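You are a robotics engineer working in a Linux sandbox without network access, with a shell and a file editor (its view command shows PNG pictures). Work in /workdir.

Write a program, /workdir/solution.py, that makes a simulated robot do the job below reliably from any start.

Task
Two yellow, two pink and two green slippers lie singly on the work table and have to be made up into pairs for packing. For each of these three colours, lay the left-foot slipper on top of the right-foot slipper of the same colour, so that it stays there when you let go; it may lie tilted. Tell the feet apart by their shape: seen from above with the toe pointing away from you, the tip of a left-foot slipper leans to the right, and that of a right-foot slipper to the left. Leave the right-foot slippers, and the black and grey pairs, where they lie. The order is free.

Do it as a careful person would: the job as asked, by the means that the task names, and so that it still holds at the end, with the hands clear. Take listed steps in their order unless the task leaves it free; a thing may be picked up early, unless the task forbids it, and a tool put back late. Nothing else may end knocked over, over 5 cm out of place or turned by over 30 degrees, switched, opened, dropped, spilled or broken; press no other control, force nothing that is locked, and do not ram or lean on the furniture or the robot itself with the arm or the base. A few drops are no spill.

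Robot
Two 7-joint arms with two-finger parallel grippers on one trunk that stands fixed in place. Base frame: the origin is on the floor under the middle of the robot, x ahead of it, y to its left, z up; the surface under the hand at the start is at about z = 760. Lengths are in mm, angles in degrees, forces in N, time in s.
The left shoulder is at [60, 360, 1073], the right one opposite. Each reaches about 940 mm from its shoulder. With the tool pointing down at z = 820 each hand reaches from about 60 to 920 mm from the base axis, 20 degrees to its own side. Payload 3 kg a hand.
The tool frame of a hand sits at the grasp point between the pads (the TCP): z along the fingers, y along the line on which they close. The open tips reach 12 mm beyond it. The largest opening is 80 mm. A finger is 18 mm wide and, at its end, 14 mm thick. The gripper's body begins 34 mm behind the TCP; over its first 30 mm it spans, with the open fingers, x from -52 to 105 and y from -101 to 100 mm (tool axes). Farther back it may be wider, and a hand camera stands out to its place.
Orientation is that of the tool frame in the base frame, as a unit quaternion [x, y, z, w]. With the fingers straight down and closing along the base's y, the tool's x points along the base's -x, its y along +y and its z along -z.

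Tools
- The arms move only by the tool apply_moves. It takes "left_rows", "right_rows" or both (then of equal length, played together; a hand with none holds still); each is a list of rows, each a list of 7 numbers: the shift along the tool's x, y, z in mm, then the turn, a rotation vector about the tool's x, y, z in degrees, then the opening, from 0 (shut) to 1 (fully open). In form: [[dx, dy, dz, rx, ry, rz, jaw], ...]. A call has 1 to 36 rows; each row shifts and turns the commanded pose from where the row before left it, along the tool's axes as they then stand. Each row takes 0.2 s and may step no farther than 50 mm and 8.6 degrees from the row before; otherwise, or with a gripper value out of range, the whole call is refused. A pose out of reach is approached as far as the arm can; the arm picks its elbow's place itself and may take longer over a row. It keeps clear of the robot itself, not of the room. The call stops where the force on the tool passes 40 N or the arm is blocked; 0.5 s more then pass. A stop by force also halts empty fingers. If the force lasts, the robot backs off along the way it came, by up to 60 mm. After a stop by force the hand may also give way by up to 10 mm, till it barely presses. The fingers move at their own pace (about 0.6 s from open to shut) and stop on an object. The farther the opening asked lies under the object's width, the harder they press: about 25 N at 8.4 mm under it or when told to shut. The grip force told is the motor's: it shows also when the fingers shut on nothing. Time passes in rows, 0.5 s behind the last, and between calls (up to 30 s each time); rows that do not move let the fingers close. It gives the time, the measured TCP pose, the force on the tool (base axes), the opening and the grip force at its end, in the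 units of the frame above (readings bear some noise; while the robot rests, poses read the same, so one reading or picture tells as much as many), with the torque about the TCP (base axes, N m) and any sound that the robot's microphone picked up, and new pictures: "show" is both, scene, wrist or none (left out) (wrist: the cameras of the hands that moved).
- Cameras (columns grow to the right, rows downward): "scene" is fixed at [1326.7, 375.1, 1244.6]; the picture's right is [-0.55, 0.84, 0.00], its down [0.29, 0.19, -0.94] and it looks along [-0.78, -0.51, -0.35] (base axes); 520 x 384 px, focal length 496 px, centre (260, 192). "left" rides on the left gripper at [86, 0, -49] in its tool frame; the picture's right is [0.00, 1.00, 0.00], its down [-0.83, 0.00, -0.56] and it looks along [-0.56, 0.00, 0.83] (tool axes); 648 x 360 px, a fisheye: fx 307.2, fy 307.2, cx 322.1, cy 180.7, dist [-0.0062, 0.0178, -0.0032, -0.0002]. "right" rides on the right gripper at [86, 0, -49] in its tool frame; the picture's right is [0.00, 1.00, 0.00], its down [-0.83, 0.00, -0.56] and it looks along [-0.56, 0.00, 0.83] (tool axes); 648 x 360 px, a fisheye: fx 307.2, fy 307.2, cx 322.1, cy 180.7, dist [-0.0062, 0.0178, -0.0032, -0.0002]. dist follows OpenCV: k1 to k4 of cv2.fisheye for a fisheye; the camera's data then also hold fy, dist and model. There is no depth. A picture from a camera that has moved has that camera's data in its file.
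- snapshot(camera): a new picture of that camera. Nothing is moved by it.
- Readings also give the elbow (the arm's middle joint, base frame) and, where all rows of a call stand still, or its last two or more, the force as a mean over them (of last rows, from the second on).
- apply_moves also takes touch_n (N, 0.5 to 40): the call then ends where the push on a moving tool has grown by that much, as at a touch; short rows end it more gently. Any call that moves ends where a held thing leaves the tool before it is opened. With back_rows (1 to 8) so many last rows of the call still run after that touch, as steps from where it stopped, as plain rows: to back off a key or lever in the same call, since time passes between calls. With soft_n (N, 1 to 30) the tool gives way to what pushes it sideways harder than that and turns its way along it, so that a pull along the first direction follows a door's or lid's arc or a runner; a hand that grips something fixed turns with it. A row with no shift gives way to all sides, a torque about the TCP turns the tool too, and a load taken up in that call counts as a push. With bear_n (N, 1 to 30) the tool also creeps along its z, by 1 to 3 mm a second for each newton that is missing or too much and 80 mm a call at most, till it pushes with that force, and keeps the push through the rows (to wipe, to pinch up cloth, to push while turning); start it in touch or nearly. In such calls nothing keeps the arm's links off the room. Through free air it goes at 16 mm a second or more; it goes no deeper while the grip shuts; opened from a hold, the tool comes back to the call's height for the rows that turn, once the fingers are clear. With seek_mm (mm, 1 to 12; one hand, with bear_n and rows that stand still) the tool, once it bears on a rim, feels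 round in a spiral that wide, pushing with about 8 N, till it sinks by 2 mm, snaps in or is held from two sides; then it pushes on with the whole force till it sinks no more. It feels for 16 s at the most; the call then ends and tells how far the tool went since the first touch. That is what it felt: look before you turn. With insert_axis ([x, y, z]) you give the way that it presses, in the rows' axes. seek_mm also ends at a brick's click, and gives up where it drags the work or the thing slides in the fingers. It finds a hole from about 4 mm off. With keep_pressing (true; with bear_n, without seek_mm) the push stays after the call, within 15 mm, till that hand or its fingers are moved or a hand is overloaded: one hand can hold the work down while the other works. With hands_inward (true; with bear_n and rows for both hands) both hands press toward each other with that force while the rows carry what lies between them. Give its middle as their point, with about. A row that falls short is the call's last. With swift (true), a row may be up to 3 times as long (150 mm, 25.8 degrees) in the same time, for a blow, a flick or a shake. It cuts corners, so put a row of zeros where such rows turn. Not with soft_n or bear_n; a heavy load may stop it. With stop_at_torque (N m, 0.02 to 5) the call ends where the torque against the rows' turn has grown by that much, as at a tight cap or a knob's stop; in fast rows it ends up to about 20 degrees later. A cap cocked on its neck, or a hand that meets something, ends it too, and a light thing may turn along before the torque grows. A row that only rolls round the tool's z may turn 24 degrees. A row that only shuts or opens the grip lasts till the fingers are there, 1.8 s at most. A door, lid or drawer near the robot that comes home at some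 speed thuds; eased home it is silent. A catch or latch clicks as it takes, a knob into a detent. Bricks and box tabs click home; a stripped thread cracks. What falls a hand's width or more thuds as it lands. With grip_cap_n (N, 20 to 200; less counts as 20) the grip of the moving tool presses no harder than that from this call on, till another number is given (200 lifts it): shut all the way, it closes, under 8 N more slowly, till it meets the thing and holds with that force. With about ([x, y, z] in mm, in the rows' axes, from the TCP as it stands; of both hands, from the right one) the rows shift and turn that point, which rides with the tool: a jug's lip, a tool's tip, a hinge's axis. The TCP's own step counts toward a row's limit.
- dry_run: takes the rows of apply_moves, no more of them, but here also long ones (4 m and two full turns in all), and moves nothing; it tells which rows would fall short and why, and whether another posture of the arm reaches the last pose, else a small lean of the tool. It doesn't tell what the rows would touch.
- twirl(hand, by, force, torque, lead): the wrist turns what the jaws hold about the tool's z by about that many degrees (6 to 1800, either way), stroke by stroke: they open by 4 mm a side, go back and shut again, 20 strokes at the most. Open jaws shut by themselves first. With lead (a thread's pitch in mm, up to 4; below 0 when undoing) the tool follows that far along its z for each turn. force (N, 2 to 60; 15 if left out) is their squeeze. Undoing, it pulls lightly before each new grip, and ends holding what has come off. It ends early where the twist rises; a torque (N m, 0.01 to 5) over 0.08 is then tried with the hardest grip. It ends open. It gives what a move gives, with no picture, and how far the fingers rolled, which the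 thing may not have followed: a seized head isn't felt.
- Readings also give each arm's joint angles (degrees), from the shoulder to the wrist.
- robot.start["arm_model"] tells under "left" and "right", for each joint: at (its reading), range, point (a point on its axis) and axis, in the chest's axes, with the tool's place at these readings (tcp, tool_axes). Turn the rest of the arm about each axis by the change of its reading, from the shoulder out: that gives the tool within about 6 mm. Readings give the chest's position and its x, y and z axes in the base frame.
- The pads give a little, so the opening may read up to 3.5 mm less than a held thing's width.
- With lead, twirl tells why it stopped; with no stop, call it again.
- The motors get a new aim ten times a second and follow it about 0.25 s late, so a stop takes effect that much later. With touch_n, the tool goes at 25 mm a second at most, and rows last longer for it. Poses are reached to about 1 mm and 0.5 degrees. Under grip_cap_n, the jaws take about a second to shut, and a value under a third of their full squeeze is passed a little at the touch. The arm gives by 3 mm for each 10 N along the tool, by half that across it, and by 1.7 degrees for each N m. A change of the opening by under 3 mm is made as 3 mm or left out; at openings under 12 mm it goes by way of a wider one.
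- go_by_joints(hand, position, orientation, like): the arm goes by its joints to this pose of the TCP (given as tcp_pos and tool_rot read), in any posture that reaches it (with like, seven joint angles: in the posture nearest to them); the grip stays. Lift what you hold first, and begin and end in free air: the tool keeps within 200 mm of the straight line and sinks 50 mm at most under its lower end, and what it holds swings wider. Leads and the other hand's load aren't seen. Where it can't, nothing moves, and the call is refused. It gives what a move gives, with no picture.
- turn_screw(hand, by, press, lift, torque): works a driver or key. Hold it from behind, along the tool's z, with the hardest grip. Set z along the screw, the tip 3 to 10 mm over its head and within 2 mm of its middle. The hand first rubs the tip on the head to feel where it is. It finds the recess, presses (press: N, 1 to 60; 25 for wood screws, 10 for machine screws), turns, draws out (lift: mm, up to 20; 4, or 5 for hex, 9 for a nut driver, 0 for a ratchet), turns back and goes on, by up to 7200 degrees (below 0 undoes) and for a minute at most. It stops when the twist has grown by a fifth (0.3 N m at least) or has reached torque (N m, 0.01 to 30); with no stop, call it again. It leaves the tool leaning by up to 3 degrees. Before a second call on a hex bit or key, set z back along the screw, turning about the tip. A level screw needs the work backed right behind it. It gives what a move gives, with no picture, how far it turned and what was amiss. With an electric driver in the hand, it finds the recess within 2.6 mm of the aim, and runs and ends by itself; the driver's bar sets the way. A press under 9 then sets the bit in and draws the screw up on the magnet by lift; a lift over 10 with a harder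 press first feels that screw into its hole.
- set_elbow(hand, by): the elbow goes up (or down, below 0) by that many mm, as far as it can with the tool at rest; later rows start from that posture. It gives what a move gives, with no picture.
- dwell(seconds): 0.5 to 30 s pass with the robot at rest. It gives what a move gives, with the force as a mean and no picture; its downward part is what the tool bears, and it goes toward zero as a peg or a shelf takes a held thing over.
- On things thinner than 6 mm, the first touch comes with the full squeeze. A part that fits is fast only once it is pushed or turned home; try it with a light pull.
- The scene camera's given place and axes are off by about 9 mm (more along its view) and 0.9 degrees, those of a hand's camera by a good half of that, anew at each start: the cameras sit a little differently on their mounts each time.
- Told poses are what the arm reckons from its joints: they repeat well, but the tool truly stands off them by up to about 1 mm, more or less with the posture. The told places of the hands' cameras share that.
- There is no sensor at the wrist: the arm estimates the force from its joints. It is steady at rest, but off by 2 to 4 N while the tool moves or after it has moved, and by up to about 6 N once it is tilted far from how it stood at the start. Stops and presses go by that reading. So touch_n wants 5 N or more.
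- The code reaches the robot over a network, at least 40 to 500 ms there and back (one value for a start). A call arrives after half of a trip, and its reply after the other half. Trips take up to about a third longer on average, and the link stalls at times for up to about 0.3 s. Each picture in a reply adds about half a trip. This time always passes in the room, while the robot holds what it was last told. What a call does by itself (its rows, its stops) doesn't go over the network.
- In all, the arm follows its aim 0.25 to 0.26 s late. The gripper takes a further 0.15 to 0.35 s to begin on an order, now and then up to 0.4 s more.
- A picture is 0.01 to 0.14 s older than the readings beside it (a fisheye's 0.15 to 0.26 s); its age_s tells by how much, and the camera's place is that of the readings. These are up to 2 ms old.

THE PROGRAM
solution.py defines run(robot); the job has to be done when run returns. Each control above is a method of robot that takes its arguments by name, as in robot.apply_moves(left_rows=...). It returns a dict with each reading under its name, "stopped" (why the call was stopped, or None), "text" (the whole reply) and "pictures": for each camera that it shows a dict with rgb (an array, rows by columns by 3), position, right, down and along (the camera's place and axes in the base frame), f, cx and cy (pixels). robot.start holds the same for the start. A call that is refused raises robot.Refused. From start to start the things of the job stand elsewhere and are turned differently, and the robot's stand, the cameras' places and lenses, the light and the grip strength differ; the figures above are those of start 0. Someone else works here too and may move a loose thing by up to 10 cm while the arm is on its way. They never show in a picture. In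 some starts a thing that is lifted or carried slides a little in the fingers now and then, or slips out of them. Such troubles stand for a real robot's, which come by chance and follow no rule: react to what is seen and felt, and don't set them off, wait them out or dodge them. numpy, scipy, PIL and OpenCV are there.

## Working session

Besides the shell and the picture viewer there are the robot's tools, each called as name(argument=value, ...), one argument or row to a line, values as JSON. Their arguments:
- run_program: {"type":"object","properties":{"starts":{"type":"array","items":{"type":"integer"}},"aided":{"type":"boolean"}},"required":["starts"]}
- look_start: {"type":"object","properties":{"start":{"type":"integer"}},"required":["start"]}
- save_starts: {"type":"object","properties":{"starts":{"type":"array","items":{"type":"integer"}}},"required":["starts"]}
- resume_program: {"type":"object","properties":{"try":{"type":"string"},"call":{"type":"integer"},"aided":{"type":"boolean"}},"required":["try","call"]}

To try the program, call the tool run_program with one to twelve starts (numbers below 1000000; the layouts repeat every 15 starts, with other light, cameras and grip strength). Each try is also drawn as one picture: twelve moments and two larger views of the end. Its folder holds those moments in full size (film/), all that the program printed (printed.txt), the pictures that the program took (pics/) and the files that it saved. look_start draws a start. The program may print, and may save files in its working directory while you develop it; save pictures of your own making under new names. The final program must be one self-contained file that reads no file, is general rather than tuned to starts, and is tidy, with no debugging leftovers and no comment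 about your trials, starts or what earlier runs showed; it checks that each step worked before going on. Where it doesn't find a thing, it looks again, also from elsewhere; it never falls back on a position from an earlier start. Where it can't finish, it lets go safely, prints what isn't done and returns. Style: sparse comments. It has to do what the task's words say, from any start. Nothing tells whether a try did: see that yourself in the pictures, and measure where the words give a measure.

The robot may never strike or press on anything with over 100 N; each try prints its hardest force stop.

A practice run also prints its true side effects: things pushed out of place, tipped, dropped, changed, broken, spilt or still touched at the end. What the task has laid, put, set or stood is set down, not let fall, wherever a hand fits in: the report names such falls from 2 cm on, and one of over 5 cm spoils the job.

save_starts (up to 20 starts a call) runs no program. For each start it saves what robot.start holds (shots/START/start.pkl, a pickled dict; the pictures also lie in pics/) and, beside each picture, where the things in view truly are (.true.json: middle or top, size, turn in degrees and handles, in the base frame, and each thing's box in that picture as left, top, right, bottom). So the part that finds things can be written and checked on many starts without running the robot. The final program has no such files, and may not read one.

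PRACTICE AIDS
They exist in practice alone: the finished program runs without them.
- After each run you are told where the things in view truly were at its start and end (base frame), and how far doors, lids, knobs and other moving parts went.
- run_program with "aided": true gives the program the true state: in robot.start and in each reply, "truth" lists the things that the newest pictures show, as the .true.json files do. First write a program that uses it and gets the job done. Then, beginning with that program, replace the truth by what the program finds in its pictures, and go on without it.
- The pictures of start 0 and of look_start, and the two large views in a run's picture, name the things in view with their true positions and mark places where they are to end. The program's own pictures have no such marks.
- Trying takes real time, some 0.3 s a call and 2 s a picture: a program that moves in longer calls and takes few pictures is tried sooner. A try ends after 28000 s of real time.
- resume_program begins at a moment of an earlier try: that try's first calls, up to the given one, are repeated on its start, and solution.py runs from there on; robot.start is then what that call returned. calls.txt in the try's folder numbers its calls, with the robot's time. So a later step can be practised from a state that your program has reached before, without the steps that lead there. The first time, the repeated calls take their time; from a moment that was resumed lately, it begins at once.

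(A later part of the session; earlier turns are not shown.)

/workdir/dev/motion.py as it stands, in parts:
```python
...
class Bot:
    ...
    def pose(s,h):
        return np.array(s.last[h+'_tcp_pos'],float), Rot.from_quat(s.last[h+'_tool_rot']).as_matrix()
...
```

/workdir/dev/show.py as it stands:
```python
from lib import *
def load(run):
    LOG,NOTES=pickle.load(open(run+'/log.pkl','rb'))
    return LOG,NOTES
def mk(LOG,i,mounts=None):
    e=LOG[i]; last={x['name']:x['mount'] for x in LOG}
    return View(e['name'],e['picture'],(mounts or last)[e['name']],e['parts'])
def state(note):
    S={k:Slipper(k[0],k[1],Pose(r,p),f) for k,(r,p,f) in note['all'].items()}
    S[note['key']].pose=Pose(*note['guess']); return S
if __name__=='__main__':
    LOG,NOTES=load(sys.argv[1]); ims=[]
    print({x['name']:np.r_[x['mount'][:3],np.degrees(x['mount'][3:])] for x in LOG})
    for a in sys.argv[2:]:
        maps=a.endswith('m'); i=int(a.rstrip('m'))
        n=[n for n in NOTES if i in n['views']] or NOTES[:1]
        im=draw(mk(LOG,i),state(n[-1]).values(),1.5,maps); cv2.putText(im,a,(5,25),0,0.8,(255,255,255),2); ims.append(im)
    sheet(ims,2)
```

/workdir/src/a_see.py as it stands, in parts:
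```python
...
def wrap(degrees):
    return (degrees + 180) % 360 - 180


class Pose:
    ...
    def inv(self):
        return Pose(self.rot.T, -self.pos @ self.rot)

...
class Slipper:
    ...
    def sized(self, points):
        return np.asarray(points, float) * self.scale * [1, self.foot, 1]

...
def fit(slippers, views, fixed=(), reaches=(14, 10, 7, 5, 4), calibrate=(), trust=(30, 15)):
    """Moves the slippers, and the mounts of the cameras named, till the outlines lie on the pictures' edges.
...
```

View /workdir/tmp/a.png

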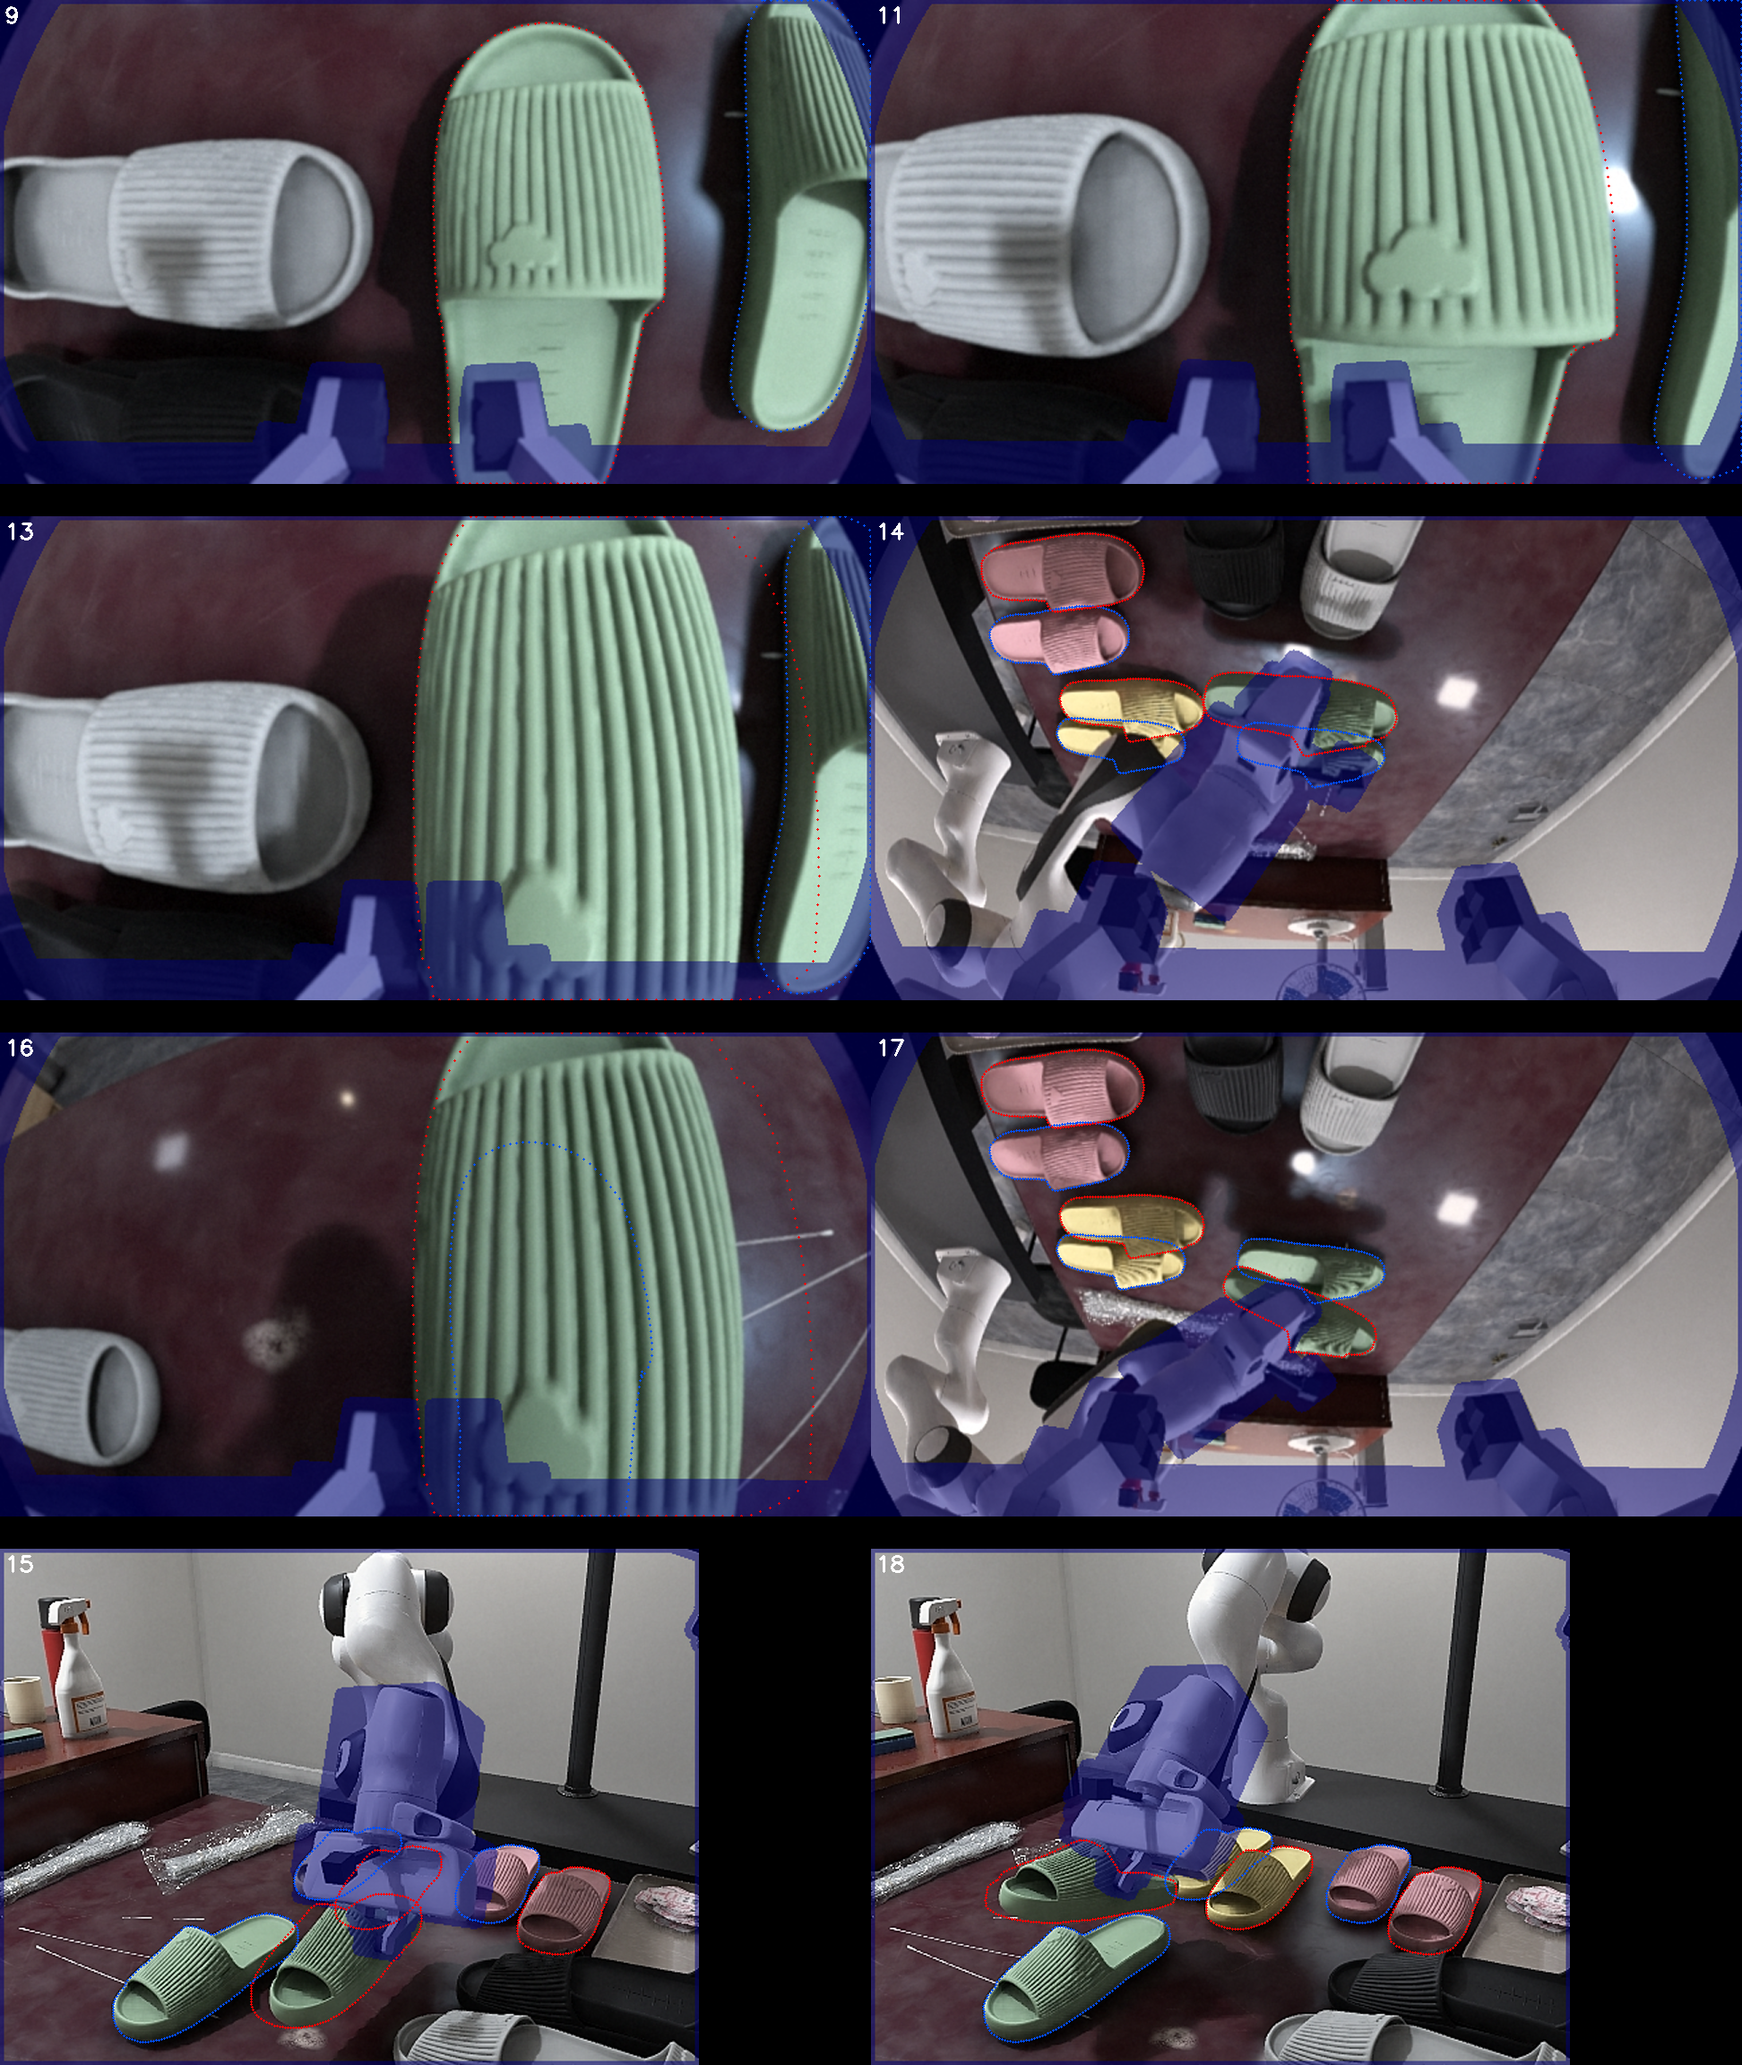

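```bash
cd /workdir && cat > dev/t8.py <<'EOF'
from show import *
LOG,NOTES=load('runs/009_start0')
class Sq(Slipper):
    k=1; axis=None; kx=1
    def world(self,points):
        p=self.pose(self.sized(points))
        a=self.axis if self.axis is not None else self.pose.rot[:,1]
        d=((p-self.c)@a)[...,None]*a
        return self.c+(p-self.c-d)*self.kx+self.k*d
    @property
    def middle(self): return self.pose(self.sized([0,0,30]))
for idx in ([13,14,15],[16,17,18],[19,20,21]):
    V=[mk(LOG,i) for i in idx]; n=[n for n in NOTES if n['views']==idx][0]; S=state(n); st=LOG[idx[0]]['state']
    tool=Pose(Rotation.from_quat(st['right_tool_rot']).as_matrix(),st['right_tcp_pos']); L=Slipper('green',1,Pose(*n['all']['green',1][:2]),False)
    t=LOG[idx[-1]]['truth']['green left-foot slipper']; print(st['right_opening'],st['right_finger_force'],t)
    for mode in ('tool','body'):
      for kx in (1,1.03):
        for k in (0.7,0.75,0.8,0.85,0.9):
            q=Sq('green',1,L.pose,False); q.k=k; q.c=tool.pos; q.axis=tool.rot[:,1] if mode=='tool' else None; q.kx=kx
            sh,seen=fit([q],V,[s for kk,s in S.items() if kk!=('green',1)],(14,12,9,6,4,4,4),trust=(8,6))
            per=[float(fit([copy.copy(q)],[v],[s for kk,s in S.items() if kk!=('green',1)],(4,))[0][0].round(2)) for v in V]
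            print(mode,kx,k,sh,per,q.pose(q.sized([0,0,38]))-t['centre'],'yaw',round(wrap(q.heading-t['yaw']-90),1),'tilt',round(q.tilt,1),'tcp',q.pose.inv()(tool.pos),Rotation.from_matrix(q.pose.rot).as_euler('ZYX',degrees=True))
EOF
python dev/t8.py
```

```text
5.0 24.8 {'name': 'green left-foot slipper', 'centre': [784.0, 4.0, 861.0], 'size': [106.0, 267.0, 79.0], 'yaw': -88.0, 'tilt': 2, 'foot_top_z': [819.0, 903.0]}
tool 1 0.7 [0.64] [0.41, 0.78, 0.81] [-1.42 -0.26  1.2 ] yaw -1.0 tilt 4.9 tcp [ 6.76 44.2  47.11] [ 0.97  0.36 -4.92]
tool 1 0.75 [0.68] [0.5, 0.73, 0.83] [-3.18 -1.7  -0.82] yaw -0.4 tilt 1.3 tcp [ 9.02 45.84 46.32] [ 1.57  0.17 -1.29]
tool 1 0.8 [0.6] [0.48, 0.61, 0.7] [-5.32 -3.3  -3.23] yaw 0.3 tilt 2.3 tcp [11.91 47.62 45.75] [ 2.34 -0.32  2.24]
tool 1 0.85 [0.61] [0.55, 0.77, 0.54] [-1.41 -2.63 -2.66] yaw -0.9 tilt 2.3 tcp [ 6.91 47.26 45.24] [ 1.08 -0.12  2.25]
tool 1 0.9 [0.64] [0.64, 0.77, 0.52] [-0.24 -2.41 -2.94] yaw -1.2 tilt 2.0 tcp [ 5.55 47.06 45.77] [ 0.82 -0.32  1.94]
tool 1.03 0.7 [0.57] [0.44, 0.67, 0.71] [-5.27 -0.65  2.77] yaw -0.5 tilt 5.6 tcp [11.05 44.49 46.11] [ 1.52  0.52 -5.56]
tool 1.03 0.75 [0.65] [0.51, 0.69, 0.79] [-6.5  -2.2   0.66] yaw -0.1 tilt 1.4 tcp [12.64 46.19 44.96] [ 1.92  0.32 -1.37]
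tool 1.03 0.8 [0.59] [0.5, 0.6, 0.67] [-8.39 -3.81 -1.49] yaw 0.8 tilt 1.6 tcp [15.38 47.76 44.59] [ 2.82 -0.19  1.56]
tool 1.03 0.85 [0.6] [0.59, 0.68, 0.56] [-4.55 -3.03 -1.05] yaw -0.4 tilt 1.4 tcp [10.46 47.39 44.31] [ 1.57 -0.07  1.41]
tool 1.03 0.9 [0.64] [0.7, 0.71, 0.55] [-2.9  -2.65 -0.96] yaw -0.8 tilt 0.8 tcp [ 8.48 47.05 44.73] [ 1.19 -0.13  0.79]
body 1 0.7 [0.53] [0.6, 0.56, 0.4] [ 0.57 -0.67  1.04] yaw -1.4 tilt 2.2 tcp [ 4.59 44.98 44.82] [ 0.63 -1.06 -1.9 ]
body 1 0.75 [0.79] [0.9, 0.69, 0.73] [-2.69 -1.33 -1.86] yaw -0.3 tilt 1.0 tcp [ 8.67 45.5  46.87] [ 1.65 -0.61 -0.83]
body 1 0.8 [0.64] [0.49, 0.61, 0.83] [-5.4  -2.38 -3.27] yaw 0.0 tilt 1.5 tcp [11.72 46.67 46.49] [ 2.05 -0.36  1.42]
body 1 0.85 [0.54] [0.49, 0.71, 0.53] [-3.52 -2.93 -3.68] yaw -0.4 tilt 3.2 tcp [ 9.48 47.56 45.45] [ 1.6  -0.29  3.17]
body 1 0.9 [0.63] [0.61, 0.77, 0.53] [-0.64 -2.44 -3.4 ] yaw -1.0 tilt 2.5 tcp [ 6.08 47.14 45.76] [ 0.95 -0.42  2.48]
body 1.03 0.7 [0.58] [0.89, 0.38, 0.39] [-2.14 -1.9   2.44] yaw -1.2 tilt 0.7 tcp [ 7.39 46.32 41.47] [ 0.8  -0.26  0.62]
body 1.03 0.75 [0.77] [0.89, 0.63, 0.74] [-6.54 -1.52 -0.92] yaw 0.3 tilt 2.6 tcp [13.07 45.29 47.01] [ 2.29 -1.01 -2.36]
body 1.03 0.8 [0.64] [0.5, 0.57, 0.83] [-8.62 -2.69 -1.9 ] yaw 0.6 tilt 0.7 tcp [15.43 46.56 46.06] [ 2.61 -0.68  0.12]
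body 1.03 0.85 [0.57] [0.53, 0.67, 0.55] [-5.69 -2.62 -1.46] yaw -0.2 tilt 1.0 tcp [11.78 46.86 45.07] [ 1.78 -0.35  0.94]
body 1.03 0.9 [0.62] [0.67, 0.71, 0.55] [-3.11 -2.19 -1.14] yaw -0.6 tilt 0.6 tcp [ 8.91 46.46 45.74] [ 1.41 -0.5  -0.29]
5.0 24.6 {'name': 'green left-foot slipper', 'centre': [801.0, -161.0, 901.0], 'size': [106.0, 267.0, 79.0], 'yaw': -95.0, 'tilt': 20, 'foot_top_z': [816.0, 987.0]}
tool 1 0.7 [0.73] [0.72, 0.65, 0.83] [-0.92  0.56 -0.3 ] yaw 0.2 tilt 19.3 tcp [ 6.29 44.32 47.18] [ -4.78 -18.48  -5.77]
tool 1 0.75 [0.61] [0.42, 0.59, 0.82] [-1.92 -1.1  -1.89] yaw 1.3 tilt 19.1 tcp [ 8.48 46.09 46.66] [ -3.68 -18.75  -3.78]
tool 1 0.8 [0.56] [0.4, 0.62, 0.7] [-1.65 -1.84 -2.75] yaw 1.7 tilt 19.1 tcp [ 8.75 46.85 46.65] [ -3.32 -18.88  -2.74]
tool 1 0.85 [0.54] [0.37, 0.7, 0.61] [-0.38 -2.08 -3.18] yaw 1.2 tilt 19.0 tcp [ 7.28 47.2  46.37] [ -3.82 -18.92  -1.23]
tool 1 0.9 [0.53] [0.37, 0.8, 0.54] [ 0.49 -2.11 -3.32] yaw 0.8 tilt 19.0 tcp [ 6.22 47.27 46.32] [ -4.2  -18.94  -0.54]
tool 1.03 0.7 [0.66] [0.69, 0.52, 0.69] [-4.7   0.81 -1.45] yaw -0.1 tilt 19.4 tcp [10.03 44.59 46.08] [ -5.09 -18.87  -4.47]
tool 1.03 0.75 [0.59] [0.43, 0.53, 0.8] [-5.81 -1.07 -1.88] yaw 1.5 tilt 18.9 tcp [12.25 46.39 45.22] [ -3.55 -18.63  -3.55]
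tool 1.03 0.8 [0.52] [0.4, 0.52, 0.66] [-5.14 -1.86 -2.83] yaw 1.5 tilt 18.7 tcp [11.93 47.25 44.8 ] [ -3.47 -18.66  -1.64]
tool 1.03 0.85 [0.48] [0.37, 0.53, 0.55] [-3.92 -2.6  -3.52] yaw 1.5 tilt 18.8 tcp [10.96 48.03 44.54] [ -3.5  -18.84  -0.08]
tool 1.03 0.9 [0.48] [0.38, 0.61, 0.47] [-1.9  -3.   -3.87] yaw 1.2 tilt 19.1 tcp [ 8.92 48.43 44.69] [ -3.8  -19.12   0.96]
body 1 0.7 [0.53] [0.88, 0.47, 0.31] [ 0.41 -0.74  4.1 ] yaw 0.4 tilt 18.4 tcp [ 3.7  45.93 42.6 ] [ -4.58 -17.89  -4.53]
body 1 0.75 [0.69] [0.89, 0.45, 0.62] [-1.54 -0.62 -1.83] yaw 1.6 tilt 19.6 tcp [ 8.39 45.48 47.11] [ -3.38 -19.06  -4.48]
body 1 0.8 [0.54] [0.42, 0.55, 0.67] [-1.64 -1.03 -2.09] yaw 1.8 tilt 19.7 tcp [ 8.71 45.84 47.35] [ -3.16 -19.18  -4.56]
body 1 0.85 [0.56] [0.4, 0.75, 0.61] [-0.16 -1.16 -2.16] yaw 1.1 tilt 19.3 tcp [ 6.75 46.08 47.01] [ -3.91 -19.04  -3.18]
body 1 0.9 [0.54] [0.37, 0.76, 0.56] [ 0.35 -1.81 -3.21] yaw 0.8 tilt 19.0 tcp [ 6.37 46.93 46.45] [ -4.15 -18.98  -0.93]
body 1.03 0.7 [0.56] [0.85, 0.37, 0.41] [ 0.79 -1.25  2.15] yaw 0.3 tilt 19.1 tcp [ 3.84 46.42 42.49] [ -4.69 -18.96  -1.96]
body 1.03 0.75 [0.63] [0.88, 0.37, 0.54] [-4.94 -0.34 -2.94] yaw 1.3 tilt 19.8 tcp [11.78 45.58 46.1 ] [ -3.66 -19.54  -3.32]
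body 1.03 0.8 [0.51] [0.42, 0.46, 0.65] [-4.81 -1.16 -1.78] yaw 1.8 tilt 19.3 tcp [11.55 46.32 45.58] [ -3.19 -18.92  -3.91]
body 1.03 0.85 [0.5] [0.4, 0.54, 0.56] [-3.13 -1.68 -2.55] yaw 1.1 tilt 18.9 tcp [ 9.6  47.04 44.89] [ -3.95 -18.89  -1.2 ]
body 1.03 0.9 [0.46] [0.39, 0.62, 0.47] [-1.84 -2.54 -3.26] yaw 1.1 tilt 19.1 tcp [ 8.61 47.9  44.89] [ -3.9  -19.1    0.09]
5.0 25.3 {'name': 'green left-foot slipper', 'centre': [802.0, -158.0, 891.0], 'size': [106.0, 267.0, 79.0], 'yaw': -96.0, 'tilt': 20, 'foot_top_z': [803.0, 978.0]}
tool 1 0.7 [0.78] [0.9, 0.62, 0.74] [-0.87 -1.02 -1.46] yaw -0.0 tilt 20.0 tcp [ 5.58 45.33 46.48] [ -6.   -19.35  -5.01]
tool 1 0.75 [0.66] [0.86, 0.39, 0.61] [-1.91 -2.04 -8.05] yaw 1.0 tilt 21.9 tcp [ 9.73 46.34 49.93] [ -5.   -21.72  -2.69]
tool 1 0.8 [0.53] [0.39, 0.5, 0.78] [-3.67 -3.55 -5.11] yaw 2.6 tilt 20.2 tcp [11.25 47.88 46.92] [ -3.44 -19.95  -3.15]
tool 1 0.85 [0.45] [0.37, 0.48, 0.55] [-2.87 -4.68 -6.44] yaw 2.4 tilt 19.9 tcp [10.72 49.33 45.55] [ -3.63 -19.86   0.4 ]
tool 1 0.9 [0.44] [0.37, 0.61, 0.43] [-0.75 -4.68 -6.23] yaw 1.4 tilt 19.7 tcp [ 7.89 49.48 44.81] [ -4.56 -19.58   2.22]
tool 1.03 0.7 [0.74] [0.92, 0.52, 0.68] [-4.2  -0.91 -3.14] yaw -0.3 tilt 20.4 tcp [ 9.12 45.74 45.71] [ -6.26 -20.08  -3.46]
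tool 1.03 0.75 [0.64] [0.86, 0.38, 0.53] [-5.22 -2.14 -9.05] yaw 0.8 tilt 22.1 tcp [13.09 47.04 48.23] [ -5.17 -22.12  -1.  ]
tool 1.03 0.8 [0.47] [0.42, 0.43, 0.59] [-6.36 -3.47 -7.59] yaw 2.3 tilt 21.3 tcp [14.5  48.15 46.85] [ -3.75 -21.2   -1.64]
tool 1.03 0.85 [0.41] [0.38, 0.45, 0.41] [-5.09 -5.42 -8.82] yaw 2.8 tilt 21.3 tcp [14.14 50.24 45.66] [ -3.16 -21.29   1.42]
tool 1.03 0.9 [0.39] [0.37, 0.55, 0.3] [-2.33 -5.5  -8.07] yaw 1.9 tilt 21.1 tcp [10.44 50.5  44.71] [ -4.12 -20.81   3.3 ]
body 1 0.7 [0.68] [0.93, 0.52, 0.46] [-1.2  -1.74  2.84] yaw 0.2 tilt 19.0 tcp [ 4.54 46.48 41.22] [ -5.83 -18.68  -3.52]
body 1 0.75 [0.72] [0.91, 0.46, 0.67] [-2.33 -1.8  -2.93] yaw 1.7 tilt 20.5 tcp [ 8.68 46.05 46.85] [ -4.32 -19.98  -4.91]
body 1 0.8 [0.53] [0.69, 0.31, 0.5] [ -3.26  -2.16 -10.27] yaw 1.8 tilt 22.7 tcp [12.54 46.45 50.91] [ -4.19 -22.54  -2.48]
body 1 0.85 [0.46] [0.38, 0.44, 0.58] [-3.02 -4.04 -5.89] yaw 2.1 tilt 19.9 tcp [10.48 48.66 45.79] [ -3.92 -19.88  -0.47]
body 1 0.9 [0.44] [0.37, 0.6, 0.41] [-0.83 -4.58 -6.2 ] yaw 1.4 tilt 19.7 tcp [ 7.93 49.36 44.96] [ -4.6  -19.65   2.  ]
body 1.03 0.7 [0.65] [0.93, 0.39, 0.44] [-4.95 -1.46  1.62] yaw 0.3 tilt 19.4 tcp [ 8.59 46.57 40.94] [ -5.67 -19.16  -3.36]
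body 1.03 0.75 [0.64] [0.91, 0.36, 0.5] [-5.46 -1.61 -4.74] yaw 1.1 tilt 20.9 tcp [11.86 46.39 45.82] [ -4.88 -20.72  -2.83]
body 1.03 0.8 [0.48] [0.59, 0.34, 0.46] [ -5.61  -1.59 -10.83] yaw 1.4 tilt 23.4 tcp [14.74 46.19 50.31] [ -4.64 -23.25  -2.29]
body 1.03 0.85 [0.41] [0.38, 0.41, 0.49] [-5.79 -5.26 -6.98] yaw 2.8 tilt 20.4 tcp [14.05 49.99 44.84] [ -3.16 -20.43   0.35]
body 1.03 0.9 [0.4] [0.39, 0.57, 0.32] [-1.86 -5.38 -6.19] yaw 1.3 tilt 20.2 tcp [ 8.76 50.37 42.87] [ -4.71 -19.83   3.96]
```

```bash
cd /workdir && sed -i 's/for mode in (.tool.,.body.)/for mode in ("tool",)/; s/for kx in (1,1.03)/for kx in (0.99,1,1.01)/; s/for k in (0.7,0.75,0.8,0.85,0.9)/for k in (0.64,0.67,0.685,0.7,0.715,0.73)/; s/(14,12,9,6,4,4,4)/(20,14,12,9,6,4,4,4)/' dev/t8.py && python dev/t8.py; cat runs/005_start1/printed.txt | cut -c1-220 | head -40
```

```text
5.0 24.8 {'name': 'green left-foot slipper', 'centre': [784.0, 4.0, 861.0], 'size': [106.0, 267.0, 79.0], 'yaw': -88.0, 'tilt': 2, 'foot_top_z': [819.0, 903.0]}
tool 0.99 0.64 [0.39] [0.39, 0.49, 0.33] [ 3.78 -0.65  1.29] yaw -4.0 tilt 2.3 tcp [-0.81 45.24 41.39] [-2.04  0.41  2.22]
tool 0.99 0.67 [0.68] [0.86, 0.59, 0.5] [ 2.87 -0.92  1.07] yaw -3.3 tilt 1.4 tcp [ 0.67 45.51 42.34] [-1.3   0.42  1.31]
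tool 0.99 0.685 [0.82] [0.91, 0.82, 0.7] [ 0.73 -0.7   0.18] yaw -1.9 tilt 1.4 tcp [ 3.9  45.08 45.38] [ 0.07  0.31 -1.38]
tool 0.99 0.7 [0.68] [0.5, 0.79, 0.74] [-0.74 -0.03  0.44] yaw -1.1 tilt 4.9 tcp [ 5.98 43.94 47.8 ] [ 0.85  0.27 -4.88]
tool 0.99 0.715 [0.63] [0.43, 0.78, 0.81] [-0.94 -0.38  0.01] yaw -0.9 tilt 4.5 tcp [ 6.42 44.27 47.95] [ 1.14  0.17 -4.5 ]
tool 0.99 0.73 [0.62] [0.45, 0.73, 0.8] [-1.53 -0.74 -0.71] yaw -0.5 tilt 3.8 tcp [ 7.3  44.62 48.19] [ 1.5   0.12 -3.85]
tool 1 0.64 [0.38] [0.41, 0.48, 0.29] [ 3.31 -1.2   1.81] yaw -4.2 tilt 3.7 tcp [-0.47 45.8  39.71] [-2.19  0.34  3.66]
tool 1 0.67 [0.76] [0.88, 0.75, 0.63] [ 1.05 -0.92  1.07] yaw -2.3 tilt 0.7 tcp [ 3.27 45.4  43.85] [-0.32  0.37 -0.57]
tool 1 0.685 [0.71] [0.62, 0.79, 0.71] [-1.39 -0.21  1.17] yaw -1.2 tilt 4.7 tcp [ 6.63 44.2  46.94] [ 0.85  0.32 -4.68]
tool 1 0.7 [0.62] [0.41, 0.76, 0.78] [-1.47 -0.18  1.19] yaw -0.9 tilt 5.5 tcp [ 6.92 44.03 47.56] [ 1.12  0.33 -5.52]
tool 1 0.715 [0.6] [0.42, 0.72, 0.77] [-2.   -0.53  0.51] yaw -0.4 tilt 5.3 tcp [ 7.81 44.27 48.09] [ 1.57  0.18 -5.31]
tool 1 0.73 [0.6] [0.46, 0.69, 0.76] [-2.43 -0.74 -0.1 ] yaw -0.1 tilt 5.0 tcp [ 8.49 44.41 48.48] [ 1.86  0.09 -5.02]
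tool 1.01 0.64 [0.49] [0.83, 0.37, 0.34] [ 3.24 -1.46  3.51] yaw -4.1 tilt 3.2 tcp [-0.3  45.96 38.4 ] [-2.07  0.58  3.16]
tool 1.01 0.67 [0.77] [0.86, 0.76, 0.67] [-1.68 -0.55  1.77] yaw -1.6 tilt 3.1 tcp [ 6.59 44.79 45.13] [ 0.43  0.47 -3.06]
tool 1.01 0.685 [0.6] [0.43, 0.73, 0.69] [-2.97 -0.14  2.03] yaw -0.8 tilt 6.1 tcp [ 8.5  43.95 47.17] [ 1.22  0.42 -6.07]
tool 1.01 0.7 [0.58] [0.41, 0.72, 0.75] [-2.86 -0.39  1.77] yaw -0.6 tilt 6.0 tcp [ 8.57 44.16 47.34] [ 1.44  0.31 -5.95]
tool 1.01 0.715 [0.58] [0.44, 0.68, 0.72] [-3.2  -0.62  1.1 ] yaw -0.2 tilt 5.9 tcp [ 9.23 44.26 47.96] [ 1.83  0.17 -5.9 ]
tool 1.01 0.73 [0.59] [0.46, 0.7, 0.75] [-3.77 -1.12  0.39] yaw -0.0 tilt 4.4 tcp [ 9.92 44.86 47.52] [ 1.97  0.2  -4.35]
5.0 24.6 {'name': 'green left-foot slipper', 'centre': [801.0, -161.0, 901.0], 'size': [106.0, 267.0, 79.0], 'yaw': -95.0, 'tilt': 20, 'foot_top_z': [816.0, 987.0]}
tool 0.99 0.64 [0.5] [0.51, 0.54, 0.49] [2.92 0.67 3.42] yaw -3.0 tilt 18.2 tcp [-0.91 44.28 43.38] [ -8.05 -18.01  -2.86]
tool 0.99 0.67 [0.65] [0.9, 0.54, 0.48] [ 1.89 -0.18  2.39] yaw -1.9 tilt 17.9 tcp [ 1.11 45.3  43.03] [ -6.91 -17.79  -1.82]
tool 0.99 0.685 [0.78] [0.92, 0.62, 0.75] [ 1.42 -0.07  0.55] yaw -0.8 tilt 18.6 tcp [ 3.   45.02 45.77] [ -5.79 -18.23  -3.63]
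tool 0.99 0.7 [0.78] [0.85, 0.66, 0.79] [ 0.05  0.35 -0.37] yaw 0.3 tilt 19.3 tcp [ 5.47 44.4  47.52] [ -4.67 -18.44  -5.74]
tool 0.99 0.715 [0.64] [0.54, 0.64, 0.76] [-0.46  0.18 -0.85] yaw 0.9 tilt 19.6 tcp [ 6.56 44.45 48.23] [ -4.05 -18.56  -6.46]
tool 0.99 0.73 [0.64] [0.44, 0.68, 0.84] [-0.65 -0.41 -1.01] yaw 1.1 tilt 19.4 tcp [ 6.85 45.17 47.57] [ -3.93 -18.62  -5.44]
tool 1 0.64 [0.48] [0.44, 0.57, 0.51] [2.26 0.3  2.96] yaw -2.5 tilt 18.3 tcp [ 0.22 44.77 42.94] [ -7.49 -18.18  -2.11]
tool 1 0.67 [0.71] [0.89, 0.62, 0.57] [ 1.11 -0.31  1.87] yaw -1.5 tilt 18.1 tcp [ 2.34 45.48 43.5 ] [ -6.47 -17.99  -2.21]
tool 1 0.685 [0.81] [0.93, 0.66, 0.79] [ 0.48 -0.03  0.33] yaw -0.6 tilt 18.7 tcp [ 4.12 45.07 45.66] [ -5.58 -18.3   -3.67]
tool 1 0.7 [0.74] [0.8, 0.59, 0.74] [-1.07  0.52 -0.63] yaw 0.3 tilt 19.4 tcp [ 6.61 44.36 47.32] [ -4.7  -18.57  -5.64]
tool 1 0.715 [0.63] [0.49, 0.64, 0.82] [-1.44 -0.   -0.89] yaw 0.8 tilt 19.5 tcp [ 7.41 44.83 47.46] [ -4.16 -18.68  -5.77]
tool 1 0.73 [0.61] [0.45, 0.6, 0.84] [-1.73 -0.6  -1.31] yaw 1.1 tilt 19.3 tcp [ 8.01 45.51 47.05] [ -3.85 -18.68  -4.86]
tool 1.01 0.64 [0.41] [0.47, 0.47, 0.34] [ 2.06 -0.9   3.83] yaw -2.3 tilt 17.4 tcp [ 0.13 46.07 39.89] [ -7.3  -17.4    0.62]
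tool 1.01 0.67 [0.74] [0.87, 0.56, 0.7] [ 0.35 -0.32  1.13] yaw -1.1 tilt 18.4 tcp [ 3.54 45.53 44.11] [ -6.14 -18.26  -2.5 ]
tool 1.01 0.685 [0.79] [0.93, 0.56, 0.83] [-1.36  0.35  0.01] yaw -0.3 tilt 18.9 tcp [ 6.19 44.8  45.87] [ -5.31 -18.39  -4.42]
tool 1.01 0.7 [0.7] [0.78, 0.53, 0.75] [-2.61  0.77 -0.89] yaw 0.3 tilt 19.4 tcp [ 8.13 44.27 47.03] [ -4.75 -18.6   -5.59]
tool 1.01 0.715 [0.61] [0.5, 0.54, 0.77] [-3.03 -0.   -1.1 ] yaw 0.9 tilt 19.3 tcp [ 9.   45.04 46.78] [ -4.12 -18.55  -5.25]
tool 1.01 0.73 [0.56] [0.44, 0.51, 0.79] [-2.94 -0.38 -1.78] yaw 0.8 tilt 19.3 tcp [ 9.07 45.49 46.57] [ -4.19 -18.84  -4.13]
5.0 25.3 {'name': 'green left-foot slipper', 'centre': [802.0, -158.0, 891.0], 'size': [106.0, 267.0, 79.0], 'yaw': -96.0, 'tilt': 20, 'foot_top_z': [803.0, 978.0]}
tool 0.99 0.64 [0.63] [0.85, 0.55, 0.41] [ 1.75 -0.95  6.3 ] yaw -3.0 tilt 17.0 tcp [-1.58 45.5  38.34] [ -9.04 -16.91  -1.98]
tool 0.99 0.67 [0.75] [0.91, 0.66, 0.61] [ 0.96 -0.89  2.48] yaw -1.8 tilt 18.3 tcp [ 1.23 45.39 42.64] [ -7.78 -18.02  -3.48]
tool 0.99 0.685 [0.81] [0.95, 0.68, 0.72] [ 0.81 -1.25  0.44] yaw -0.9 tilt 19.2 tcp [ 2.69 45.61 44.58] [ -6.86 -18.81  -3.83]
tool 0.99 0.7 [0.82] [0.92, 0.67, 0.8] [ 0.34 -1.24 -1.16] yaw 0.1 tilt 19.9 tcp [ 4.39 45.39 46.75] [ -5.89 -19.2   -5.2 ]
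tool 0.99 0.715 [0.76] [0.86, 0.61, 0.74] [-0.23 -1.22 -2.93] yaw 0.7 tilt 20.7 tcp [ 6.03 45.14 48.68] [ -5.27 -19.85  -6.07]
tool 0.99 0.73 [0.73] [0.88, 0.47, 0.71] [-0.36 -1.54 -5.17] yaw 1.1 tilt 21.3 tcp [ 7.23 45.37 50.02] [ -4.92 -20.69  -5.37]
tool 1 0.64 [0.6] [0.81, 0.51, 0.44] [ 0.81 -1.44  5.41] yaw -2.7 tilt 17.5 tcp [-0.26 46.09 37.95] [ -8.68 -17.49  -0.83]
tool 1 0.67 [0.73] [0.91, 0.6, 0.58] [-0.03 -1.04  1.84] yaw -1.7 tilt 18.6 tcp [ 2.4  45.68 42.44] [ -7.71 -18.41  -2.86]
tool 1 0.685 [0.79] [0.94, 0.65, 0.74] [-0.28 -1.24 -0.04] yaw -0.6 tilt 19.4 tcp [ 4.1  45.7  44.77] [ -6.56 -19.03  -4.05]
tool 1 0.7 [0.79] [0.92, 0.65, 0.75] [-0.87 -1.02 -1.65] yaw 0.1 tilt 20.1 tcp [ 5.75 45.28 46.86] [ -5.85 -19.39  -5.31]
tool 1 0.715 [0.76] [0.91, 0.53, 0.68] [-1.36 -1.32 -3.86] yaw 0.6 tilt 20.8 tcp [ 7.31 45.48 48.27] [ -5.42 -20.24  -4.91]
tool 1 0.73 [0.72] [0.89, 0.45, 0.69] [-1.51 -1.59 -5.64] yaw 0.8 tilt 21.2 tcp [ 8.3  45.74 49.12] [ -5.17 -20.86  -4.12]
tool 1.01 0.64 [0.58] [0.8, 0.45, 0.43] [-0.57 -1.18  5.56] yaw -2.6 tilt 17.4 tcp [ 1.09 46.05 37.56] [ -8.62 -17.32  -1.06]
tool 1.01 0.67 [0.73] [0.93, 0.56, 0.63] [-1.15 -1.08  1.25] yaw -1.5 tilt 18.9 tcp [ 3.79 45.86 42.41] [ -7.5  -18.72  -2.64]
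tool 1.01 0.685 [0.78] [0.94, 0.61, 0.74] [-1.58 -0.95 -0.41] yaw -0.6 tilt 19.5 tcp [ 5.47 45.55 44.8 ] [ -6.56 -19.05  -4.21]
tool 1.01 0.7 [0.77] [0.92, 0.58, 0.67] [-2.04 -1.07 -2.48] yaw 0.1 tilt 20.3 tcp [ 7.13 45.47 46.8 ] [ -5.87 -19.76  -4.78]
tool 1.01 0.715 [0.74] [0.91, 0.52, 0.69] [-2.37 -1.43 -4.29] yaw 0.4 tilt 20.8 tcp [ 8.25 45.87 47.43] [ -5.63 -20.44  -3.72]
tool 1.01 0.73 [0.72] [0.89, 0.44, 0.63] [-2.82 -1.64 -6.19] yaw 0.7 tilt 21.3 tcp [ 9.62 46.06 48.46] [ -5.31 -21.09  -3.21]
stopped stopped in row 2 (left hand): the force on the tool passed its limit at 55 N (the readings are from after the stop); the commanded pose is now the measured one
stopped stopped in row 2 (left hand): the force on the tool changed by as much as was asked; the commanded pose now lies on the row's line, as far along as the tool got
stopped stopped in row 1 (left hand): the force on the tool changed by as much as was asked; the commanded pose now lies on the row's line, as far along as the tool got
at [-24.2  -9.4  43.5] [1.3, -0.8, -0.8] [-14.8, -1.3, 38.0, 161.7, -107.7, 25.6, -51.8]
before [('l', [378.0, 188.0, 795.0], -84.0, 0, [760.0, 831.0]), ('r', [426.0, 72.0, 796.0], -85.0, 0, [760.0, 831.0])]
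shut 0.0 32.6 [1.3, -0.7, -1.1] [0.05, 0.18, 0.1]
shut [('l', [378.0, 188.0, 796.0], -84.0, 0, [760.0, 831.0]), ('r', [426.0, 72.0, 796.0], -85.0, 0, [760.0, 831.0])]
up 0.0 31.4 [0.8, -0.9, -1.0] [0.16, 0.06, 0.1]
up [('l', [378.0, 188.0, 796.0], -84.0, 0, [760.0, 831.0]), ('r', [426.0, 72.0, 796.0], -85.0, 0, [760.0, 831.0])]
[0.7, 0.2, 1.0] [-0.2 -0.1 15.1]
over [('l', [378.0, 188.0, 796.0], -84.0, 0, [760.0, 831.0]), ('r', [426.0, 72.0, 796.0], -85.0, 0, [760.0, 831.0])]
down [ 0.1  0.3 -9.2] [0.8, -1.4, 1.4] [0.02, 0.21, 0.28]
down [('l', [378.0, 188.0, 796.0], -84.0, 0, [760.0, 831.0]), ('r', [426.0, 72.0, 796.0], -85.0, 0, [760.0, 831.0])]
open [('l', [378.0, 188.0, 796.0], -84.0, 0, [760.0, 831.0]), ('r', [426.0, 72.0, 796.0], -85.0, 0, [760.0, 831.0])]
end [('l', [378.0, 188.0, 796.0], -84.0, 0, [760.0, 831.0]), ('r', [426.0, 72.0, 796.0], -85.0, 0, [760.0, 831.0])]
at [ 0.6  0.  -0.6] [-1.4, 0.5, -0.7] [25.3, 25.2, 5.0, 130.7, -105.2, 24.5, -62.5]
before [('l', [506.0, -48.0, 798.0], -82.0, 0, [760.0, 836.0]), ('r', [415.0, -206.0, 798.0], 86.0, 0, [760.0, 836.0])]
shut 4.9 41.5 [-3.3, -2.6, 3.1] [0.32, 0.0, 0.22]
shut [('l', [505.0, -51.0, 797.0], -81.0, 3, [756.0, 837.0]), ('r', [415.0, -206.0, 798.0], 86.0, 0, [760.0, 836.0])]
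up 4.2 42.1 [-1.8, 0.4, -1.7] [0.19, -0.12, -0.17]
up [('l', [504.0, -50.0, 912.0], -81.0, 3, [869.0, 956.0]), ('r', [415.0, -206.0, 798.0], 86.0, 0, [760.0, 836.0])]
[-1.9, -1.6, -0.6] [ 1.2  0.5 15.4]
over [('l', [429.0, -212.0, 879.0], -92.0, 12, [815.0, 943.0]), ('r', [415.0, -206.0, 798.0], 86.0, 0, [760.0, 836.0])]
stopped stopped in row 7 (right hand): the force on the tool changed by as much as was asked; the commanded pose now lies on the row's line, as far along as the tool got
down [ 0.7 -0.4  1.2] [-0.7, -1.2, 0.0] [0.26, -0.01, 0.06]
down [('l', [429.0, -213.0, 864.0], -92.0, 12, [799.0, 929.0]), ('r', [414.0, -206.0, 798.0], 86.0, 0, [760.0, 836.0])]
open [('l', [435.0, -216.0, 864.0], -94.0, 19, [785.0, 943.0]), ('r', [414.0, -206.0, 798.0], 86.0, 0, [760.0, 836.0])]
end [('l', [435.0, -216.0, 864.0], -94.0, 19, [785.0, 943.0]), ('r', [414.0, -206.0, 798.0], 86.0, 0, [760.0, 836.0])]
at [ 1.  -0.7 -0.2] [-2.5, -1.2, -0.9] [49.3, 65.0, -27.7, 72.9, -11.2, 22.2, -137.0]
before [('l', [768.0, 71.0, 800.0], -85.0, 0, [760.0, 839.0]), ('r', [781.0, -70.0, 800.0], -85.0, 0, [760.0, 840.0])]
shut 4.9 41.6 [0.0, -1.0, 4.5] [0.49, 0.29, 0.1]
shut [('l', [768.0, 69.0, 800.0], -83.0, 4, [756.0, 844.0]), ('r', [781.0, -70.0, 800.0], -85.0, 0, [760.0, 840.0])]
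up 4.2 41.7 [-1.9, 0.3, -2.4] [0.16, -0.01, 0.04]
up [('l', [768.0, 69.0, 908.0], -84.0, 8, [853.0, 964.0]), ('r', [781.0, -70.0, 800.0], -85.0, 0, [760.0, 840.0])]
[-1.6, -1.2, -1.5] [-0.1 -0.4 14.4]
over [('l', [752.0, -73.0, 875.0], -85.0, 25, [780.0, 970.0]), ('r', [782.0, -70.0, 800.0], -84.0, 0, [760.0, 840.0])]
stopped stopped in row 3 (right hand): the force on the tool changed by as much as was asked; the commanded pose now lies on the row's line, as far along as the tool got
down [ 0.1 -0.2 12. ] [-2.1, -1.1, -3.2] [0.28, -0.05, 0.13]
down [('l', [751.0, -72.0, 873.0], -85.0, 24, [779.0, 966.0]), ('r', [782.0, -69.0, 800.0], -84.0, 0, [760.0, 840.0])]
open [('l', [754.0, -78.0, 867.0], -82.0, 20, [783.0, 952.0]), ('r', [782.0, -69.0, 800.0], -84.0, 0, [760.0, 840.0])]
```

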